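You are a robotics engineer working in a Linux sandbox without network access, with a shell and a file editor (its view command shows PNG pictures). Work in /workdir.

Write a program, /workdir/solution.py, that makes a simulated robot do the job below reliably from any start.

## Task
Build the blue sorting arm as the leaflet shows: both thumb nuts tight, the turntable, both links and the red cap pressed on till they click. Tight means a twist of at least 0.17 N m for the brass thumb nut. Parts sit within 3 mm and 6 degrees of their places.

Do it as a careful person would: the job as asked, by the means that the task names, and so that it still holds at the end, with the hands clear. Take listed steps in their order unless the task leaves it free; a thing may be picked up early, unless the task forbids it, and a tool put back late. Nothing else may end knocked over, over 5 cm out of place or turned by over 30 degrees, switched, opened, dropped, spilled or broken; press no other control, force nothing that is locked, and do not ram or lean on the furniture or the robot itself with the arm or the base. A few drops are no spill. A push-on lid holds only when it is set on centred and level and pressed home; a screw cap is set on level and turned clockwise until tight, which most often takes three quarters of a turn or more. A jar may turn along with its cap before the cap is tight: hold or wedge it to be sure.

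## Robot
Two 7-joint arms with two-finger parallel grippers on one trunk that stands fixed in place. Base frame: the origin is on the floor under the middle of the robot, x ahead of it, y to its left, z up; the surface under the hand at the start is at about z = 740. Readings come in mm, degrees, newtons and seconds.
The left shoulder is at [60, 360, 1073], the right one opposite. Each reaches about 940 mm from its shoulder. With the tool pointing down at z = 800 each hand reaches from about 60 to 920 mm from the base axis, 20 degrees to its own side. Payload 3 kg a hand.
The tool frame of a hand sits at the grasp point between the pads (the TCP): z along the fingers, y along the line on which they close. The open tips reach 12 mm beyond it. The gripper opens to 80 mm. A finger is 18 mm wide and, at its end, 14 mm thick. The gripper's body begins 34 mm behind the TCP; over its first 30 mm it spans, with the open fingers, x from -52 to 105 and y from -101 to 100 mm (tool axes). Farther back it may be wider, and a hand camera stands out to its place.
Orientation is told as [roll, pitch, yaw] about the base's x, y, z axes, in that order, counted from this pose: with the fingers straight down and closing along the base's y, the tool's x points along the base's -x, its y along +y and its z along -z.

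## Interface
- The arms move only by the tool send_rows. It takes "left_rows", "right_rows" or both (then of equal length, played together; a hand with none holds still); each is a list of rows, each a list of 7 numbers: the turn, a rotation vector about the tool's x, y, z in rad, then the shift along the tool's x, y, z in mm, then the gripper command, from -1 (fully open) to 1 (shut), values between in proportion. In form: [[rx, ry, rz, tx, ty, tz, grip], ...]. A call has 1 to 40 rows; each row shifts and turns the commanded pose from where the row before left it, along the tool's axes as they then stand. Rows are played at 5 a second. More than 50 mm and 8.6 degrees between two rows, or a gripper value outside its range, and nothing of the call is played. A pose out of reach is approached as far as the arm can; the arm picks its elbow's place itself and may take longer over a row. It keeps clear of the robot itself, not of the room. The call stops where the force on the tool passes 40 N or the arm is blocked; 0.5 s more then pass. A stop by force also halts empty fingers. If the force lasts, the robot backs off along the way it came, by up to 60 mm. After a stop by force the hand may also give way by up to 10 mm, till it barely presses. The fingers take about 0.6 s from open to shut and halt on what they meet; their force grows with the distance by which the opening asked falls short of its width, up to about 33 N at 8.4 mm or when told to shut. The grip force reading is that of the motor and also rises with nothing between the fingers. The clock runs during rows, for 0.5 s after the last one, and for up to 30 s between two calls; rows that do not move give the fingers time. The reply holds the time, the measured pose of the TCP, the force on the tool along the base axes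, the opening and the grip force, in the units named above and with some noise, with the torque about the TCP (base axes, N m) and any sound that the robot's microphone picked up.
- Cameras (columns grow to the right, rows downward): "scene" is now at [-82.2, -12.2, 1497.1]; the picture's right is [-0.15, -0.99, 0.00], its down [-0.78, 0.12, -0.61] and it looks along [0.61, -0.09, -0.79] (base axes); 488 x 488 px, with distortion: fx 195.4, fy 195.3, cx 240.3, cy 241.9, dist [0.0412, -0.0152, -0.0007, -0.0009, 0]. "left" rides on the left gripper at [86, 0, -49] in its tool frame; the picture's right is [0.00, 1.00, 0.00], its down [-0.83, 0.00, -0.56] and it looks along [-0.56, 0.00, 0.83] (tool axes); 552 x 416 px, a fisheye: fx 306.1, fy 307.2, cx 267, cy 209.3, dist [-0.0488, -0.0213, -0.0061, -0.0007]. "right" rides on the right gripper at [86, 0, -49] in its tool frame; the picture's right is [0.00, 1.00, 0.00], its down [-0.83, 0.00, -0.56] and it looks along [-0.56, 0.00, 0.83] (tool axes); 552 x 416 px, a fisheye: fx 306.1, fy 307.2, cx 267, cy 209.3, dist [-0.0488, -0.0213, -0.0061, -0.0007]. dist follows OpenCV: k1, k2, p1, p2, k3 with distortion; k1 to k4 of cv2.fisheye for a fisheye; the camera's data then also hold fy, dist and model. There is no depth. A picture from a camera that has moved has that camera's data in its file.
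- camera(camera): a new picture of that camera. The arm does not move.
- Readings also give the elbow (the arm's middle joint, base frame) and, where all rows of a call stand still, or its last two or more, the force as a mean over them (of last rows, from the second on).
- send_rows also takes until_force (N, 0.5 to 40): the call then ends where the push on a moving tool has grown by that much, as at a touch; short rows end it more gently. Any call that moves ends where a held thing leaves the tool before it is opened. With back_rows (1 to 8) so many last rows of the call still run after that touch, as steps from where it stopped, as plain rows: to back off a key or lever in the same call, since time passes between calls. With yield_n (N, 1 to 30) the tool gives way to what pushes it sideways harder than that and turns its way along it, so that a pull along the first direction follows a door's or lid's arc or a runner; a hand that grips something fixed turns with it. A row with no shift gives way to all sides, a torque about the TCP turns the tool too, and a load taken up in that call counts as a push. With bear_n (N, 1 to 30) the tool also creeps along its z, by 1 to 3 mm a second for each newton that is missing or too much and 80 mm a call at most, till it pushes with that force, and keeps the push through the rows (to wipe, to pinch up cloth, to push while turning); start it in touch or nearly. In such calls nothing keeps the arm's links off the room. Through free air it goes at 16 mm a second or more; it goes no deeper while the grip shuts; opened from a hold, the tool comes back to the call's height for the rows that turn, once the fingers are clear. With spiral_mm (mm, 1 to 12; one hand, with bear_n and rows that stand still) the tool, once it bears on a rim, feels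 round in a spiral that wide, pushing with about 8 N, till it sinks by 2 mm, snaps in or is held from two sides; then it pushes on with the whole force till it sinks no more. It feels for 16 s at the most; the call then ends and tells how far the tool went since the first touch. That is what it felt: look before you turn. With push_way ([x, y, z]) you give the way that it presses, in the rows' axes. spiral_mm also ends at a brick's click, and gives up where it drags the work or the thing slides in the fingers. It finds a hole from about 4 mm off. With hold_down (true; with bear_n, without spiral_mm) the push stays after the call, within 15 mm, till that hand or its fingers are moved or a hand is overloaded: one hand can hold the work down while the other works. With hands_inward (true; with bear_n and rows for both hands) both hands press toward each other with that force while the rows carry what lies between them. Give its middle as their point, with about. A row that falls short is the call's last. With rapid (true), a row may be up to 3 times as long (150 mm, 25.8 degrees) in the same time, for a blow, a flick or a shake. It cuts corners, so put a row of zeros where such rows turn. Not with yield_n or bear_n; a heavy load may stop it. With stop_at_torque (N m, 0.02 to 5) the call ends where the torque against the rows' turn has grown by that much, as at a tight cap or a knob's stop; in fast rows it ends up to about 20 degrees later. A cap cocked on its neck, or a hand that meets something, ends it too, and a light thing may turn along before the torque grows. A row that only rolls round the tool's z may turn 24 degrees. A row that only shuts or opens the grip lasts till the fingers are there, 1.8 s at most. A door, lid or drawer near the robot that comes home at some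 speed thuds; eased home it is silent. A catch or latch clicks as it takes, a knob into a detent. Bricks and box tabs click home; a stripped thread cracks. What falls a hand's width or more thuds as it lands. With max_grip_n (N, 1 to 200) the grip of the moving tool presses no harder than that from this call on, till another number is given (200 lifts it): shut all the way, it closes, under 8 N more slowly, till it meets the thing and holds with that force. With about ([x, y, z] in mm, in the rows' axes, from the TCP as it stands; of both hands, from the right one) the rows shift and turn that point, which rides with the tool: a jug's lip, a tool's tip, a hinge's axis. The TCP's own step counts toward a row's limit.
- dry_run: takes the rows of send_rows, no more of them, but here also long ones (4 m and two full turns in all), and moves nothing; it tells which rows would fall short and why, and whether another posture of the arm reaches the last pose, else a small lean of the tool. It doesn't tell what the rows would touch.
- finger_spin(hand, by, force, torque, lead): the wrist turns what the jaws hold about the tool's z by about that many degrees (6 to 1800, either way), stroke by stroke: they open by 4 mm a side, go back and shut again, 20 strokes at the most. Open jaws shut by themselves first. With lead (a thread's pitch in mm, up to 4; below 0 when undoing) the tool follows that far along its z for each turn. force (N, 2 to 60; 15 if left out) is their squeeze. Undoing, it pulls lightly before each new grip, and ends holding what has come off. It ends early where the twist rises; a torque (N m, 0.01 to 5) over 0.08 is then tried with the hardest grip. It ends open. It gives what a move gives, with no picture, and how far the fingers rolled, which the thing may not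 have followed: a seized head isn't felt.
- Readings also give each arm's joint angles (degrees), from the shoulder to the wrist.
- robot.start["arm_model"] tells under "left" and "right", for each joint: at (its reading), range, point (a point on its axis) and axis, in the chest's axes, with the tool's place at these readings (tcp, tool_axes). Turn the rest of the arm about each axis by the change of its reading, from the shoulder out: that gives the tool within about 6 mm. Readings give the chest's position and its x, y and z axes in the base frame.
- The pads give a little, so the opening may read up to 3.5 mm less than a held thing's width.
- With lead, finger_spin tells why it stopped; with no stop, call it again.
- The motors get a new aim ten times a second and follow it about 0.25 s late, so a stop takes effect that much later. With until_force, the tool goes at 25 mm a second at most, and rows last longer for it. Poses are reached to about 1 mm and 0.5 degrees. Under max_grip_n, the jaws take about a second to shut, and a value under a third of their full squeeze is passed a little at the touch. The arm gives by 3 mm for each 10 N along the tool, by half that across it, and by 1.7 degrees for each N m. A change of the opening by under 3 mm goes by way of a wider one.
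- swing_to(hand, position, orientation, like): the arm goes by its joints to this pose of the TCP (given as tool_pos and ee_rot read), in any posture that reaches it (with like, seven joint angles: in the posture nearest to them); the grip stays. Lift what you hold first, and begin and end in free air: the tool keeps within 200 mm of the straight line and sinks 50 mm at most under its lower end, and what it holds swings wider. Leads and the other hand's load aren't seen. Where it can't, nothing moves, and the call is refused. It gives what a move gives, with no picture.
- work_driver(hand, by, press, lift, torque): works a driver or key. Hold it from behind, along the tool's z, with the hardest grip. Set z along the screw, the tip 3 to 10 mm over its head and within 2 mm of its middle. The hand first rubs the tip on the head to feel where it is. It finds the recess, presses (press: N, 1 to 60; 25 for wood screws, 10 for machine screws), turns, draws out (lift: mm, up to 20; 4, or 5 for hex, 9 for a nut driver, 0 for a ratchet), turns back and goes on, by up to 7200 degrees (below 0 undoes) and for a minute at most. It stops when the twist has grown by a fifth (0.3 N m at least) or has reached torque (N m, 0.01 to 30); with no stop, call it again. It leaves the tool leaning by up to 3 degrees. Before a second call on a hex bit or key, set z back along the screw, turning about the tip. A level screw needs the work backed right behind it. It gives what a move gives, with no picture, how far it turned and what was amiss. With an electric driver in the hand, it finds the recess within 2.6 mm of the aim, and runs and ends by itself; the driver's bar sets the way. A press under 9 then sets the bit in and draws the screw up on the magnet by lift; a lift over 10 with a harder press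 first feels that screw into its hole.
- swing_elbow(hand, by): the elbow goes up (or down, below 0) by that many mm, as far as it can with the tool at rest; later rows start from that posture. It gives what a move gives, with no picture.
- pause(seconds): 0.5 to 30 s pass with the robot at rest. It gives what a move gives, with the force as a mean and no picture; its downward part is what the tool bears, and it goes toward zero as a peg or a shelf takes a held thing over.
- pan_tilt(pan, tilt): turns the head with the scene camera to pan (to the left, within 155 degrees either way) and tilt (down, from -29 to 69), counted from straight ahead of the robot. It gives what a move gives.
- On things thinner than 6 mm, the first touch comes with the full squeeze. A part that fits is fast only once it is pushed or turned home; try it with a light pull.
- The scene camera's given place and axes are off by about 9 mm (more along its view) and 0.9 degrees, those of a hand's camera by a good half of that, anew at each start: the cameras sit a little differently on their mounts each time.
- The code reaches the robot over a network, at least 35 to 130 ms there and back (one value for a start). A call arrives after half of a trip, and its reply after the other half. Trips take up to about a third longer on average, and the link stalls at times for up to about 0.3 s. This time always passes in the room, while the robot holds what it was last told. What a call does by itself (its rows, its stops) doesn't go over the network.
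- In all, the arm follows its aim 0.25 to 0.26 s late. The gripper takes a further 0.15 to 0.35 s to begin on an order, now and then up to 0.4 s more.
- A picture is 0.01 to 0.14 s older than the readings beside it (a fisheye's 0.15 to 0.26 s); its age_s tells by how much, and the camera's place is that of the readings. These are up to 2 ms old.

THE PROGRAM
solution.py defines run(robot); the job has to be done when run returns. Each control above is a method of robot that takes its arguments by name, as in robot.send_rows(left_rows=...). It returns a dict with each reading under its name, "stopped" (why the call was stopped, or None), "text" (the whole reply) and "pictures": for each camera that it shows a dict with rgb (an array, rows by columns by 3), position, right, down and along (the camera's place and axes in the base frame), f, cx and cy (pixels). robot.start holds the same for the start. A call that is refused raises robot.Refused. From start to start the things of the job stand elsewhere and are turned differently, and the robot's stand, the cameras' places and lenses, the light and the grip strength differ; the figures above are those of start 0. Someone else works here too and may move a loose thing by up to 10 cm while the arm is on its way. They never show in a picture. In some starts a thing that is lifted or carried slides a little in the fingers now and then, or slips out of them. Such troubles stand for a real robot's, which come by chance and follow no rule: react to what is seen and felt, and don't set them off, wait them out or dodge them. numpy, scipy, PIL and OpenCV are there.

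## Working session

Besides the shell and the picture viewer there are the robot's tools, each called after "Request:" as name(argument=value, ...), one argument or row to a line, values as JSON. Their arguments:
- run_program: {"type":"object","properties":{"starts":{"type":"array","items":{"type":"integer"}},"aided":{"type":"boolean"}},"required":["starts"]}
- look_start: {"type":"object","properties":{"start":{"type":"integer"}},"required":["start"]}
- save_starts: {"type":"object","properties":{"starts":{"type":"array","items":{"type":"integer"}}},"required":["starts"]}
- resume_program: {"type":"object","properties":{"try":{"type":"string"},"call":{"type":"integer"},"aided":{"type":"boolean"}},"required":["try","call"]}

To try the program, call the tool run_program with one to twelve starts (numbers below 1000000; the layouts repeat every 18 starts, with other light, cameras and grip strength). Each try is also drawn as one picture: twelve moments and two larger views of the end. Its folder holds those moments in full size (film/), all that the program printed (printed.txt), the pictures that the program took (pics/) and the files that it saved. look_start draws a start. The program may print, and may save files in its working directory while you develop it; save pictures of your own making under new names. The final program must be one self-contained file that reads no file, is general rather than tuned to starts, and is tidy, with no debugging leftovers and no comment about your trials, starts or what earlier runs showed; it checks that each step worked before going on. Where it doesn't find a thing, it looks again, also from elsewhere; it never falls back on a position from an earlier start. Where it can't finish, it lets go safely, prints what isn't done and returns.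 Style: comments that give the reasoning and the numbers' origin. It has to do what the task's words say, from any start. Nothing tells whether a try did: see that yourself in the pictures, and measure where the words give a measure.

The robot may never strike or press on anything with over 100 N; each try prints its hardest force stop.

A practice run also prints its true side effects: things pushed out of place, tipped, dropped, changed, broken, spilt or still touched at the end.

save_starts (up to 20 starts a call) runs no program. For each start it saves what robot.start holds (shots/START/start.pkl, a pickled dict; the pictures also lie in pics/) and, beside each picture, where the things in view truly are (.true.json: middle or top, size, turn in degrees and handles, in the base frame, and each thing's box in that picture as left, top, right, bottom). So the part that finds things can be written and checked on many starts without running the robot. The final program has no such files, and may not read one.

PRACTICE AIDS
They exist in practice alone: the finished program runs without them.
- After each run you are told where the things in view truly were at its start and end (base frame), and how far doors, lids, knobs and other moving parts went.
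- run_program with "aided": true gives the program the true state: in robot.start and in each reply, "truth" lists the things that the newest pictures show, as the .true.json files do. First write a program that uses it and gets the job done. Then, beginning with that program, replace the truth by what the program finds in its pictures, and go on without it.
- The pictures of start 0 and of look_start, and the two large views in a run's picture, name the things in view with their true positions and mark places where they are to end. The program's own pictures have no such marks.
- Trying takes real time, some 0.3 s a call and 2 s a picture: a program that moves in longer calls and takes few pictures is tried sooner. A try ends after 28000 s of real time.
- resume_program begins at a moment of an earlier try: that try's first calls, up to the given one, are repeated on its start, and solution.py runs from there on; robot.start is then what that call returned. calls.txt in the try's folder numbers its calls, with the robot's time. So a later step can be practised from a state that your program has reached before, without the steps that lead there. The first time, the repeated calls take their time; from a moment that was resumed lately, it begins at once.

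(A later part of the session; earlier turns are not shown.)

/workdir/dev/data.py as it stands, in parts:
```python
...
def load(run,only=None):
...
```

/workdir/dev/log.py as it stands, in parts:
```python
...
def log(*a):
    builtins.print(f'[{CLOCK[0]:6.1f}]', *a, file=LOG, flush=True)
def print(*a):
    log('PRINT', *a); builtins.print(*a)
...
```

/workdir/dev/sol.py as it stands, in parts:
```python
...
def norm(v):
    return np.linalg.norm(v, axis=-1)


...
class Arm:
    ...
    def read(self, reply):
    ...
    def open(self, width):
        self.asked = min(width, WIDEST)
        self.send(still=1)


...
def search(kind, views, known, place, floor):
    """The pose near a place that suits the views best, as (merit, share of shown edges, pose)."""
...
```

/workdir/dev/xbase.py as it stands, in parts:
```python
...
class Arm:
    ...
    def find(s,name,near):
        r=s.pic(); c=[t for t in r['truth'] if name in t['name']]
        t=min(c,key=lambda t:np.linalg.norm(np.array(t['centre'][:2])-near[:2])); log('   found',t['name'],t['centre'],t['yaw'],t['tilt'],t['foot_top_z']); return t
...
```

```bash
cd /workdir && for s in 28 34; do echo "--- $s"; awk '/== left link/{c++} c>=1 && c<=1' runs/028_start$s/log.txt | cut -c1-170; done; echo --- 25;  awk '/== right link/{c++} c>=1 && c<=1' runs/028_start25/log.txt | cut -c1-170
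```

```text
--- 28
[1007.4] == left link #491
[1020.2]   measure v91 left link True 0.85 [743.2 189.1 748.7  -0.6   0.9  -0. ] err [-1.1 -0.5 -0.3] tilt 1/90 yaw -0/-90
[1020.2]   take left w 6.0 tcp [ 0. -0. 60.] tilt 1 yaw -0 cost 1.7 home
[1035.8]   taken o 5.6 miss [ 0.1 -0.   0.5 -0.  -0.1  0. ]
[1038.1]   hold v93 [0.94] change [-1.3  0.2 -0.2  0.  -0.4  0.8] err [ 0.1  0.4 -0.1] tilt 0/90 yaw -4/267
[1038.1]   seat at [671.3  56.5 835.3   0.    0.   -3.1] tilt 0 #508
[1045.6]       #513 {'until_force': 3} [671.2  56.8 897. ] F [-0.5  0.8  1.3] o 5.6 stopped in row 7 (left hand): touch  
[1045.6]   seated short 0.5  [0.5 0.7 1.4 0.2 0.4 0.1]
[1056.9]   pressed NO CLICK [ 0.9 -0.8  1.5 -0.4 -0.3 -0.1]
[1060.8]   INSERT FAILED
[1062.1]   hold v94 [0.95] change [-0.2 -0.   0.3  0.   0.5  0. ] err [ 0.1  0.  -0.4] tilt 0/90 yaw -3/268
[1062.1]   seat at [671.4  57.1 835.3   0.    0.   -2.9] tilt 0 #527
[1066.3]       #529 {'until_force': 3} [669.9  56.6 896.9] F [-0.8  0.8  0.3] o 5.5 stopped in row 8 (left hand): touch  
[1066.3]   seated short -0.3  [-0.3 -0.4  1.  -0.   0.2 -0.3]
[1079.5]   pressed NO CLICK [-0.1 -0.7 -0.2 -0.1 -0.3  0.1]
[1083.4]   INSERT FAILED
[1084.7]   hold v95 [0.97] change [-0.2  0.  -0.4 -0.   0.3 -0. ] err [ 0.4  0.2 -0.3] tilt 0/90 yaw -3/268
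[1084.7]   seat at [671.6  57.3 835.3   0.    0.   -2.9] tilt 0 #544
[1093.5]       #550 {'until_force': 3} [670.2  56.3 896.1] F [0.7 0.6 0.4] o 5.8 stopped in row 7 (left hand): touch  
[1093.5]   seated short -0.8  [ 0.3 -0.7  0.5  0.1  0.2 -0.2]
[1106.6]   pressed NO CLICK [ 0.1 -0.1 -0.3  0.2 -0.2 -0. ]
[1110.5]   INSERT FAILED
[1110.5] PRINT left link: it does not go in
--- 34
[1100.9] == left link #539
[1108.4]   measure v113 left link True 0.78 [644.5 191.2 748.6   1.    0.1   0.4] err [-0.4  0.5 -0.4] tilt 1/90 yaw 0/-90
[1108.4]   take left w 6.0 tcp [ 0.  0. 60.] tilt 1 yaw 0 cost 1.8 home
[1121.7]   taken o 5.9 miss [ 0.1  0.  -0.4  0.  -0.1 -0. ]
[1123.9]   hold v115 [0.89] change [-0.1  0.   0.1  0.1 -0.8  0.4] err [-0.4  0.4 -0.4] tilt 1/90 yaw -2/268
[1123.9]   seat at [567.1  57.8 835.3   0.    0.   -1.6] tilt 0 #556
[1129.2]       #559 {'until_force': 3} [568.   57.8 896.1] F [-0.8  0.3 -0.1] o 5.9 stopped in row 7 (left hand): touch  
[1129.2]   seated short 0.1  [ 0.7  0.2  1.1  0.1 -0.  -0.1]
[1140.7]   pressed NO CLICK [-0.5 -1.1  1.1 -0.4 -0.  -0.2]
[1144.6]   INSERT FAILED
[1145.9]   hold v116 [0.89] change [ 0.   0.1 -0.  -0.3 -0.1  0.2] err [ 0.3  0.2 -0.9] tilt 0/90 yaw -2/269
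[1145.9]   seat at [567.1  58.  835.3   0.    0.   -1.2] tilt 1 #573
[1150.1]   seated short -1.2  [-0.  -0.8  1.1  0.3 -0.   0. ]
[1157.2]   pressed NO CLICK [ 0.4 -1.4 -1.  -0.3 -0.2  0.1]
[1163.0]   INSERT FAILED
[1164.3]   hold v117 [0.87] change [ 0.2 -0.  -0.2 -0.1 -0.2 -0.2] err [-0.7  0.1 -1.1] tilt 0/90 yaw -2/269
[1164.3]   seat at [567.1  58.  835.3   0.    0.   -0.8] tilt 1 #587
[1171.2]       #591 {'until_force': 3} [568.5  57.2 895.5] F [-0.5  0.4  0.6] o 5.7 stopped in row 8 (left hand): touch  
[1171.2]   seated short -0.8  [ 1.  -0.9  0.7 -0.1 -0.1 -0. ]
[1182.9]   pressed NO CLICK [-0.8 -1.   0.5 -0.4 -0.  -0.1]
[1186.8]   INSERT FAILED
[1186.8] PRINT left link: it does not go in
--- 25
[1128.0] == right link #542
[1133.8]   measure v109 right link True 0.76 [594.7 190.8 749.1   0.4   0.5   0.4] err [0.  0.5 0.1] tilt 1/90 yaw 0/90
[1133.8]   take left w 6.0 tcp [ 0.  0. 60.] tilt 1 yaw 0 cost 1.8 home
[1146.6]   taken o 5.3 miss [-0.7 -0.   0.1  0.  -0.2  0. ]
[1150.4]   hold v111 [0.93] change [-1.1  0.2  0.1  0.2  0.7  0.5] err [ 1.5 -0.1 -0.2] tilt 1/90 yaw -1/89
[1150.4]   seat at [519.4   4.5 835.3   0.    0.   -0.4] tilt 0 #559
[1157.0]       #563 {'until_force': 3} [517.3   5.  897.1] F [-0.4 -0.9  0.6] o 5.3 stopped in row 8 (left hand): touch  
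[1157.0]   seated short -0.7  [ 0.2  0.1  1.6 -0.6 -0.3 -0.3]
[1163.7]   pressed NO CLICK [ 0.4  1.1  0.   0.  -0.2  0. ]
[1167.5]   INSERT FAILED
[1168.8]   hold v112 [0.96] change [-0.6 -0.   0.3  0.1  0.6  0.1] err [ 2.1  0.3 -0.6] tilt 1/90 yaw -1/90
[1168.8]   seat at [519.1   4.7 835.3   0.    0.   -0.4] tilt 0 #573
[1177.7]       #579 {'until_force': 3} [516.3   5.  897.4] F [-0.3 -1.8  0.8] o 5.3 stopped in row 8 (left hand): touch  
[1177.7]   seated short -0.6  [ 0.3  0.4  1.7 -0.2 -0.3 -0.2]
[1184.4]   pressed NO CLICK [ 0.1  0.9 -0.5  0.2  0.   0.2]
[1188.3]   INSERT FAILED
[1189.5]   hold v113 [0.95] change [-0.1 -0.   0.2 -0.  -0.   0. ] err [ 2.4  0.7 -0.4] tilt 0/90 yaw -1/90
[1189.5]   seat at [519.3   4.5 835.3   0.    0.   -0.4] tilt 1 #589
[1194.9]   seated short -0.9  [ 0.5  0.5  1.  -0.4  0.1  0.2]
[1201.6]   pressed NO CLICK [-0.3  0.8 -0.7  0.1  0.  -0.2]
[1205.4]   INSERT FAILED
[1205.4] PRINT right link: it does not go in
```

```bash
cd /workdir && cat > dev/q2.py <<'P'
"""per link attempt: truth of the mate and where the link was aimed"""
import sys,pickle,glob,numpy as np,re
for d in sorted(glob.glob(f'/workdir/runs/{sys.argv[1]}_*')):
    S=pickle.load(open(d+'/shots.pkl','rb')); L=open(d+'/log.txt').read().splitlines(); side=None; out=[]
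    for k,l in enumerate(L):
        if '==' in l: side=1 if 'left link' in l else -1 if 'right link' in l else None
        if side and 'hold v' in l: v=int(re.search(r'hold v(\d+)',l)[1]); herr=l[l.find('err'):l.find('tilt')]
        if side and 'seat at' in l:
            p=np.array(re.search(r'\[([^\]]*)\] tilt',l[10:])[1].split(),float)
            if p[2]<800: continue
            s=S[v]; ts=[t for t in s['truth'] if 'small' in t['name'] and t['centre'][2]>800]
            if not ts: continue
            t=min(ts,key=lambda t:np.linalg.norm(np.array(t['centre'])-p[:3]))
            res=next(x for x in L[k+1:] if 'pressed click' in x or 'FAILED' in x or 'PRINT' in x or 'verify' in x)
            seated=next(x for x in L[k+1:] if 'seated' in x or 'PRINT' in x)
            out.append('%s %s aim-servo dx %.1f dy %.1f servo z %s tilt %d yaw %+.1f %s | %s'%('L' if side>0 else 'R','CLICK' if 'click' in res else '  -  ',p[0]-t['centre'][0],side*(p[1]-t['centre'][1]),t['foot_top_z'],t['tilt'],(p[5]-t['yaw']+90)%180-90,herr,seated[20:]))
    print(d[-11:])
    for sd in 'RL':
        o=[x for x in out if x[0]==sd]
        for x in (o if len(o)<4 else o[:2]+['...%d'%len(o)]+o[-1:]): print('  ',re.sub(' +',' ',x))
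P
python3 dev/q2.py 028
```

```text
028_start21
   R - aim-servo dx -0.9 dy 16.2 servo z [824.0, 854.0] tilt 88 yaw +0.3 err [-0.3 0.5 -0.7] | ort -0.2 [-1.4 -0. 2. -0.2 0.1 -0.1]
   R - aim-servo dx 0.1 dy 17.1 servo z [824.0, 854.0] tilt 88 yaw +0.4 err [ 0.7 -0.1 -1.1] | ort -0.3 [-0.6 -0.5 1.5 -0.8 0.3 -0.3]
   ...33
   R - aim-servo dx -0.6 dy 16.9 servo z [824.0, 854.0] tilt 88 yaw +0.7 err [ 0.2 0.1 -0.2] | ort -0.6 [ 0. 0.4 0.6 -0.2 0.1 0.2]
028_start22
   R CLICK aim-servo dx 0.2 dy 17.2 servo z [823.0, 852.0] tilt 90 yaw -0.4 err [-0.2 -0.4 -0.4] | ort -0.3 [-0.1 0.1 1.3 -0.3 0.1 -0.2]
   L - aim-servo dx 0.2 dy 16.9 servo z [823.0, 852.0] tilt 90 yaw +0.9 err [0.5 0.2 8. ] | ort -0.9 [ 0.7 -0.7 0.3 0.2 -0. 0.1]
   L - aim-servo dx 0.4 dy 17.7 servo z [823.0, 853.0] tilt 88 yaw +0.9 err [ 0.1 -0.2 8.2] | ort 0.3 [-0.2 0.9 -1.1 0.6 0.1 -0.2]
   ...5
   L CLICK aim-servo dx -0.3 dy 17.6 servo z [823.0, 852.0] tilt 89 yaw +1.2 err [ 0.6 0.2 -0.3] | ort -0.7 [ 0.8 -1. 1.1 -0.2 -0.2 0.1]
028_start23
   R - aim-servo dx -0.6 dy 16.8 servo z [823.0, 852.0] tilt 90 yaw -0.9 err [0.1 0.2 0.3] | ort 0.1 [-0.7 0.2 1.3 0.2 0.2 -0. ]
   R - aim-servo dx 0.7 dy 18.5 servo z [823.0, 852.0] tilt 89 yaw +0.2 err [ 0.4 -0.4 0.2] | ort -0.9 [-0.4 0.8 1.1 -0. -0.1 0.2]
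   ...7
   R CLICK aim-servo dx 0.0 dy 16.6 servo z [823.0, 852.0] tilt 90 yaw -1.0 err [ 0.8 0.2 -0.6] | ort -0.3 [-0.3 0.5 2.1 0.2 0.2 0.1]
   L - aim-servo dx -0.5 dy 16.6 servo z [823.0, 852.0] tilt 90 yaw +0.0 err [-0.1 -0.2 -0. ] | ort 0.3 [ 0.5 0.6 1.2 0.3 -0.3 0.1]
   L - aim-servo dx -0.3 dy 18.6 servo z [822.0, 853.0] tilt 87 yaw +0.4 err [0.4 0.3 0.1] | ort -0.4 [ 0.2 -0.4 1.3 -0. -0.1 0.1]
   ...9
   L CLICK aim-servo dx 0.5 dy 16.8 servo z [823.0, 852.0] tilt 89 yaw +0.1 err [ 0.3 0.6 -0.2] | ort 0.3 [ 0.3 0.1 1.2 -0.2 -0.4 -0.1]
028_start24
   R CLICK aim-servo dx -0.2 dy 17.0 servo z [823.0, 852.0] tilt 90 yaw +0.3 err [-0.2 0.3 -0.4] | ort -1.8 [ 0.1 1.5 0.1 -0.3 -0.1 0.1]
   L CLICK aim-servo dx -0.7 dy 17.2 servo z [823.0, 852.0] tilt 89 yaw +0.5 err [ 0.1 0.2 -1. ] | ort 1.0 [ 0. 1.1 0.7 0. 0.2 -0.1]
028_start25
   R - aim-servo dx 0.4 dy 16.5 servo z [823.0, 852.0] tilt 90 yaw +0.6 err [ 1.5 -0.1 -0.2] | ort -0.7 [ 0.2 0.1 1.6 -0.6 -0.3 -0.3]
   R - aim-servo dx 0.1 dy 17.3 servo z [823.0, 852.0] tilt 90 yaw +0.6 err [ 2.1 0.3 -0.6] | ort -0.6 [ 0.3 0.4 1.7 -0.2 -0.3 -0.2]
   ...12
   R - aim-servo dx -1.9 dy 17.9 servo z [823.0, 852.0] tilt 89 yaw -1.8 err [ 1.3 -0.1 10.7] | ort -0.9 [-0.2 0.8 1.6 -0.1 -0.1 0.2]
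028_start26
   R CLICK aim-servo dx -0.2 dy 16.6 servo z [823.0, 852.0] tilt 90 yaw +0.4 err [ 0.2 0. -2.9] | ort -1.9 [-0.3 1.9 -0.1 -0.1 0. -0. ]
   L CLICK aim-servo dx -0.7 dy 16.7 servo z [823.0, 852.0] tilt 90 yaw +0.0 err [-0.1 0. -1.5] | ort -0.3 [ 0.2 -0. -0.2 0.3 0.1 0.2]
028_start28
   R CLICK aim-servo dx 0.4 dy 17.9 servo z [823.0, 852.0] tilt 90 yaw -0.2 err [ 0.6 -0. -0.5] | ort -2.4 [ 0. 2.2 1.7 -0.2 0.2 0.2]
   L - aim-servo dx 0.3 dy 16.5 servo z [823.0, 852.0] tilt 90 yaw -0.1 err [ 0.1 0.4 -0.1] | ort 0.5 [0.5 0.7 1.4 0.2 0.4 0.1]
   L - aim-servo dx 1.4 dy 19.1 servo z [822.0, 853.0] tilt 87 yaw -0.9 err [ 0.1 0. -0.4] | ort -0.3 [-0.3 -0.4 1. -0. 0.2 -0.3]
   ...12
   L CLICK aim-servo dx 0.6 dy 18.7 servo z [823.0, 852.0] tilt 89 yaw +1.8 err [ 0.9 0.6 -1.1] | ort -1.0 [-0.6 -0.9 1.4 0.1 0. -0.2]
028_start29
   R - aim-servo dx 0.2 dy 17.1 servo z [823.0, 852.0] tilt 90 yaw +0.5 err [ 0.3 -0.2 0.3] | ort -0.3 [-0.4 -0.1 -0.8 -0.4 0.4 0.2]
   R - aim-servo dx 1.1 dy 16.7 servo z [823.0, 852.0] tilt 90 yaw +0.5 err [ 0.3 0.3 -0.5] | ort 0.8 [-0.1 -0.5 1.1 0.2 -0.2 0.1]
   R CLICK aim-servo dx 0.8 dy 17.3 servo z [823.0, 852.0] tilt 89 yaw +0.6 err [ 0.5 -0.1 -0.9] | ort 0.2 [ 0.6 -0.1 1.1 0. 0.2 0. ]
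   L - aim-servo dx -1.4 dy 17.1 servo z [823.0, 852.0] tilt 90 yaw +1.2 err [-0.4 0.7 0.1] | ort -0.7 [ 0.3 -0.5 1.6 0.2 0. 0.1]
   L - aim-servo dx 0.1 dy 19.1 servo z [822.0, 853.0] tilt 88 yaw +1.3 err [-0. 0.5 0.5] | ort -0.3 [ 0.4 -0.5 1. -0.2 0. -0.1]
   ...14
   L CLICK aim-servo dx -0.9 dy 18.3 servo z [822.0, 853.0] tilt 87 yaw +0.2 err [-0. -0.1 0.7] | ort -1.8 [ 0.1 -1.5 1.3 0.2 -0.5 0.1]
028_start30
   R CLICK aim-servo dx 0.8 dy 16.7 servo z [823.0, 852.0] tilt 90 yaw -0.8 err [ 0.3 0.4 -1.2] | ort -2.4 click [-0.3 2.7 -0.1 0.3 0.1 0.3]
   L CLICK aim-servo dx -0.1 dy 16.3 servo z [823.0, 852.0] tilt 90 yaw -0.7 err [-0.3 -0.4 -1.2] | ort -1.3 [-0.6 -1.5 0.1 -0.2 0. 0.2]
028_start33
   R - aim-servo dx -0.1 dy 16.7 servo z [823.0, 852.0] tilt 90 yaw +0.1 err [ 1.4 -0.6 0.2] | ort 0.5 [ 0.4 -0.6 0.7 -0.1 0.1 -0.3]
   R CLICK aim-servo dx 0.0 dy 17.1 servo z [823.0, 852.0] tilt 89 yaw -0.7 err [ 1.7 -0.5 -0.4] | ort -1.0 [ 0.4 1.1 1.8 0.1 -0. 0. ]
   L CLICK aim-servo dx -0.2 dy 16.7 servo z [823.0, 852.0] tilt 90 yaw -0.4 err [ 0.7 -0.1 -0.3] | ort -0.0 [-0.3 0.3 1.7 0.3 -0.4 -0.2]
028_start34
   R CLICK aim-servo dx 0.3 dy 16.9 servo z [823.0, 852.0] tilt 90 yaw +0.9 err [-0.2 0.5 -0.8] | ort -0.9 [ 0.6 1.2 1.1 0.3 -0. 0.5]
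   L - aim-servo dx 0.1 dy 16.8 servo z [823.0, 852.0] tilt 90 yaw -2.6 err [-0.4 0.4 -0.4] | ort 0.1 [ 0.7 0.2 1.1 0.1 -0. -0.1]
   L - aim-servo dx 0.1 dy 19.0 servo z [822.0, 853.0] tilt 87 yaw -3.2 err [ 0.3 0.2 -0.9] | ort -1.2 [-0. -0.8 1.1 0.3 -0. 0. ]
   ...8
   L CLICK aim-servo dx 0.1 dy 18.7 servo z [822.0, 853.0] tilt 88 yaw -1.1 err [-0.5 -0.3 -0.7] | ort -2.0 [ 0.8 -2. 0.1 0.1 -0.1 0.1]
028_start35
   R CLICK aim-servo dx 0.1 dy 16.9 servo z [823.0, 852.0] tilt 90 yaw +0.9 err [ 0.8 0.1 -0.6] | ort -0.9 [ 1. 0.9 -0.1 -0. -0.3 0. ]
   L - aim-servo dx -0.1 dy 16.9 servo z [823.0, 852.0] tilt 89 yaw +0.9 err [-0.7 0.2 0.5] | ort -0.2 [ 0.1 -0. 2.1 0.2 -0.1 -0.2]
   L - aim-servo dx 0.2 dy 17.8 servo z [822.0, 853.0] tilt 87 yaw +1.0 err [-0.9 0.4 0.6] | ort -0.5 [ 2.3 -0. 0.2 0.5 -0.2 0.1]
   ...13
   L CLICK aim-servo dx 0.7 dy 17.2 servo z [823.0, 852.0] tilt 90 yaw +1.0 err [-0.9 0.7 0.8] | ort 0.8 [ 0.9 0.7 1.5 -0.1 -0.1 -0. ]
```

```bash
cd /workdir && for r in 022 023 024; do cat runs/$r*/log.txt | sed 's/  */ /g; s/\.0//g' | cut -c1-330 | head -24; echo; done; for s in 22 23 24 25 26 28 29 30 33 34 35; do awk '/== turntable|== red cap/{c=1} /== right side/{c=0} c' runs/028_start$s/log.txt | grep "snap" | sed 's/  */ /g' | cut -c1-120; done
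```

```text
[1198.9] hold v0 0.88 change [-1.2 0.2 0.1 0.2 -1.8 0. ] err [ 0.2 0.8 -0.8] tilt 2/90 yaw -0/90
[1201] entry tool [ -0.7 -59.6 147.3] F [ 0.3 -0. -0. ] o 5.5 [(' plate', [0, -31, 86], 0, -90, [805, 863]), (' servo', [0, -34, 89], 90, 0, [823, 852]), ('d link', [-1, -59, 130], 91, 0, [836, 921])]
[1202.7] -5 tool [ -0.4 -54.4 148.3] F [ 0.1 -0.2 -0.3] o 5.5 [(' plate', [0, -31, 86], 1, -90, [805, 863]), (' servo', [0, -33, 90], 88, 0, [823, 853]), ('d link', [0, -54, 131], 91, 0, [837, 921])]
[1204.2] -2 tool [ -1.3 -52.3 147.8] F [-0.1 -0.1 -0.2] o 5.5 [(' plate', [0, -31, 86], 2, -90, [805, 863]), (' servo', [-1, -33, 90], 88, -1, [822, 853]), ('d link', [-1, -51, 131], 91, 0, [837, 921])]
[1205.5] 0 tool [ -0.4 -51.2 147.5] F [-0.5 -0.2 -0. ] o 5.5 [(' plate', [0, -31, 86], 2, -90, [805, 863]), (' servo', [0, -33, 90], 88, 0, [822, 853]), ('d link', [0, -50, 131], 90, 0, [837, 921])]
[1207] 2 tool [ -1. -49.1 148. ] F [-0.3 -1.1 0.9] o 5.5 [(' plate', [0, -30, 86], 3, -90, [805, 863]), (' servo', [-1, -32, 90], 87, 0, [822, 853]), ('d link', [-1, -49, 131], 90, 0, [837, 921])]
[1208.5] #579 {} [ 568. -141.3 896.4] F [ 1.7 -2.3 0.7] o 5.5 HEARD snap 
[1208.5] 4 tool [ -1.6 -46.7 148.3] F [ 1.1 -3.2 0.1] o 5.5 CLICK [(' plate', [-1, -29, 86], 4, -90, [805, 864]), (' servo', [-1, -31, 90], 87, 0, [822, 854]), ('d link', [-2, -47, 131], 90, 0, [837, 921])]
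[1208.5] end, cpu 1 pictures 1

[1198.9] hold v0 0.96 change [-1.3 0.2 -0.7 0.2 -0.9 -0.2] err [ 0.5 0.5 -0. ] tilt 2/90 yaw -0/90
[1201] entry tool [ -1.2 -59.4 148.1] F [-0. 0.2 0. ] T [2. 2. 3.] o 5.4 [(' plate', [0, -31, 86], 0, -90, [805, 863]), (' servo', [0, -34, 89], 90, 0, [823, 852]), ('d link', [-1, -59, 131], 91, 0, [836, 921])]
[1203.3] glide tool [ -1.3 -49.1 148.2] F [ 0.2 -1.1 0.3] T [-3. -2. -1.] o 5.4 [(' plate', [0, -29, 86], 4, -90, [805, 863]), (' servo', [0, -32, 90], 86, 0, [822, 854]), ('d link', [-1, -48, 131], 91, 0, [837, 921])]
[1204.8] #573 {'bear_n': 8} [ 568.6 -140.1 896.8] F [-0.7 -5. 0.5] o 5.9 HEARD snap 
[1204.8] bear 8 tool [ -1. -45.5 148.7] F [-0.4 -3.6 1.2] T [-33. 4. -1.] o 5.9 CLICK [(' plate', [0, -28, 86], 5, -90, [805, 864]), (' servo', [0, -31, 90], 86, 0, [822, 854]), ('d link', [-1, -45, 132], 89, 0, [837, 922])]
[1204.8] end, cpu 1 pictures 1

[1198.9] hold v0 0.96 change [-1.3 0.2 -0.7 0.2 -0.9 -0.2] err [ 0.5 0.5 -0. ] tilt 2/90 yaw -0/90
[1201] entry tool [ -1.8 -59.9 149. ] F [-0.1 0.1 0. ] T [2. 2. 3.] o 5.4 [(' plate', [0, -31, 86], 0, -90, [805, 863]), (' servo', [0, -34, 89], 90, 0, [823, 852]), ('d link', [-1, -59, 132], 91, 0, [837, 922])]
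[1203.3] glide tool [ -2. -48. 149.3] F [ 0.4 -1.5 -0.5] T [-6. -4. -1.] o 5.4 [(' plate', [0, -29, 86], 5, -90, [805, 864]), (' servo', [-1, -31, 90], 85, 0, [822, 855]), ('d link', [-2, -47, 132], 91, 0, [838, 923])]
[1204.8] #573 {'bear_n': 8} [ 567.9 -139.2 898.4] F [-0.8 -4.7 0.2] o 5.9 
[1204.8] bear 8 tool [ -1.7 -44.6 150.3] F [-0.3 -3.7 -0.3] T [-25. 4. -3.] o 5.9 [(' plate', [0, -28, 87], 7, -90, [806, 864]), (' servo', [-1, -29, 91], 83, 0, [822, 856]), ('d link', [-1, -44, 133], 89, 0, [839, 923])]
[1206.3] #575 {'bear_n': 13} [ 567. -135.5 899.3] F [ 1.4 -9.7 -0.1] o 5.8 
[1206.3] bear 13 tool [ -2.6 -40.9 151.2] F [ 0.7 -7.8 0.4] T [-52. -2. -1.] o 5.8 [(' plate', [-1, -27, 87], 9, -90, [806, 864]), (' servo', [-1, -28, 91], 81, 0, [822, 857]), ('d link', [-2, -41, 134], 87, 0, [840, 924])]
[1208.2] #577 {} [ 568.5 -138.4 897.3] F [-0.3 -7.7 0.9] o 5.9 HEARD snap 
[1208.2] rock 0 tool [ -1.1 -43.8 149.2] F [-1.8 -6.8 1.2] T [-48. 10. 4.] o 5.9 CLICK [(' plate', [0, -28, 87], 6, -90, [805, 864]), (' servo', [0, -30, 90], 85, 0, [822, 855]), ('d link', [-1, -44, 132], 88, 0, [838, 922])]
[1208.2] end, cpu 1 pictures 1

[ 735.3] #280 {'until_force': 3} [669. -95.4 812.4] F [ 0.6 0.3 -1.6] o 55.6 stopped in row 6 (right hand): touch HEARD 
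[1653.4] #869 {'bear_n': 8} [558.2 -96.3 878.9] F [-0.1 1.3 6.9] o 14.7 HEARD snap 
[ 831.4] #343 {'bear_n': 6, 'spiral_mm': 3} [669.3 54.8 811.5] F [-0.3 -0.6 1.3] o 55.5 stopped in row 4 (right hand): i
[ 727.5] #261 {'until_force': 3} [618.3 5. 811.6] F [-0.7 -0.1 -1.3] o 55.2 stopped in row 7 (right hand): touch HEARD s
[1322.3] #635 {'bear_n': 13} [506.9 2.4 880.3] F [-0.2 2.8 12.2] o 15.0 HEARD snap 
[ 877.0] #361 {'bear_n': 6} [518.8 55.3 812.8] F [ 0.5 -1.1 2.7] o 55.3 HEARD snap 
[ 694.0] #266 {'until_force': 3} [618.8 -14. 812.7] F [ 0.3 -0.1 -1.5] o 55.3 stopped in row 7 (right hand): touch HEARD
[1257.0] #650 {'bear_n': 8} [507.8 -44.5 880.3] F [ 0.3 -1.1 6.6] o 14.8 HEARD snap 
[ 721.2] #282 {'bear_n': 6, 'spiral_mm': 3} [668. 5.4 812.6] F [ 1. -0.1 0.8] o 55.5 stopped in row 4 (right hand): it s
[3336.4] #1694 {'bear_n': 13} [551.3 -0.6 875.6] F [-0.5 0.3 12.2] o 14.6 HEARD snap 
[ 681.8] #250 {'bear_n': 6} [ 619.8 -177.7 817.6] F [-1.8 2.4 4.1] o 55.1 HEARD snap 
[2367.2] #1291 {'bear_n': 8} [ 509.3 -146.7 878.6] F [-1. -1. 7.5] o 14.7 HEARD snap 
[ 684.8] #249 {'until_force': 3} [ 619.3 -145.7 812.4] F [-0.1 -0.3 -1.6] o 55.5 stopped in row 6 (right hand): touch HE
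[1475.4] #735 {'bear_n': 13} [ 510.4 -145.8 879.1] F [-1. 1.8 12.1] o 14.9 HEARD snap 
[ 662.4] #240 {'until_force': 3} [620. -44.6 814.7] F [-1.2 -0.7 -8.8] o 55.4 stopped in row 5 (left hand): touch HEARD 
[1254.9] #658 {'bear_n': 13} [509.4 -45.6 877.7] F [-2.1 -0.7 13.1] o 15.0 HEARD snap 
[ 805.5] #325 {'bear_n': 6} [568.2 4.9 811. ] F [2.4 0. 4.9] o 55.7 HEARD snap 
[2363.9] #1191 {'bear_n': 8} [453.6 8.9 882.1] F [-2.3 -2.1 5.7] o 14.8 HEARD snap 
[ 748.4] #306 {'bear_n': 6} [669.8 -63.5 819.2] F [-0.9 1.2 3.8] o 55.1 HEARD snap 
[1891.4] #1130 {'bear_n': 13} [560.4 -94.2 876.8] F [-1. -2.3 12.9] o 15.2 HEARD snap 
```

```bash
cd /workdir; ls; wc src/*
```

```text
__pycache__
build.sh
dev
pics
runs
shots
solution.py
src
src_v1
src_v2
start0
tab.py
v
   277   1542  12026 src/10_geometry.py
   265   2032  14322 src/20_kit.py
   247   1489  12498 src/30_arm.py
   174   1203   9875 src/40_room.py
   232   1594  12438 src/50_camera.py
   164   1230   9708 src/55_find.py
   311   2020  16961 src/60_eyes.py
   136    891   7526 src/70_grips.py
   124    904   7367 src/75_plan.py
   270   1494  12377 src/80_job.py
  2200  14399 115098 total
```

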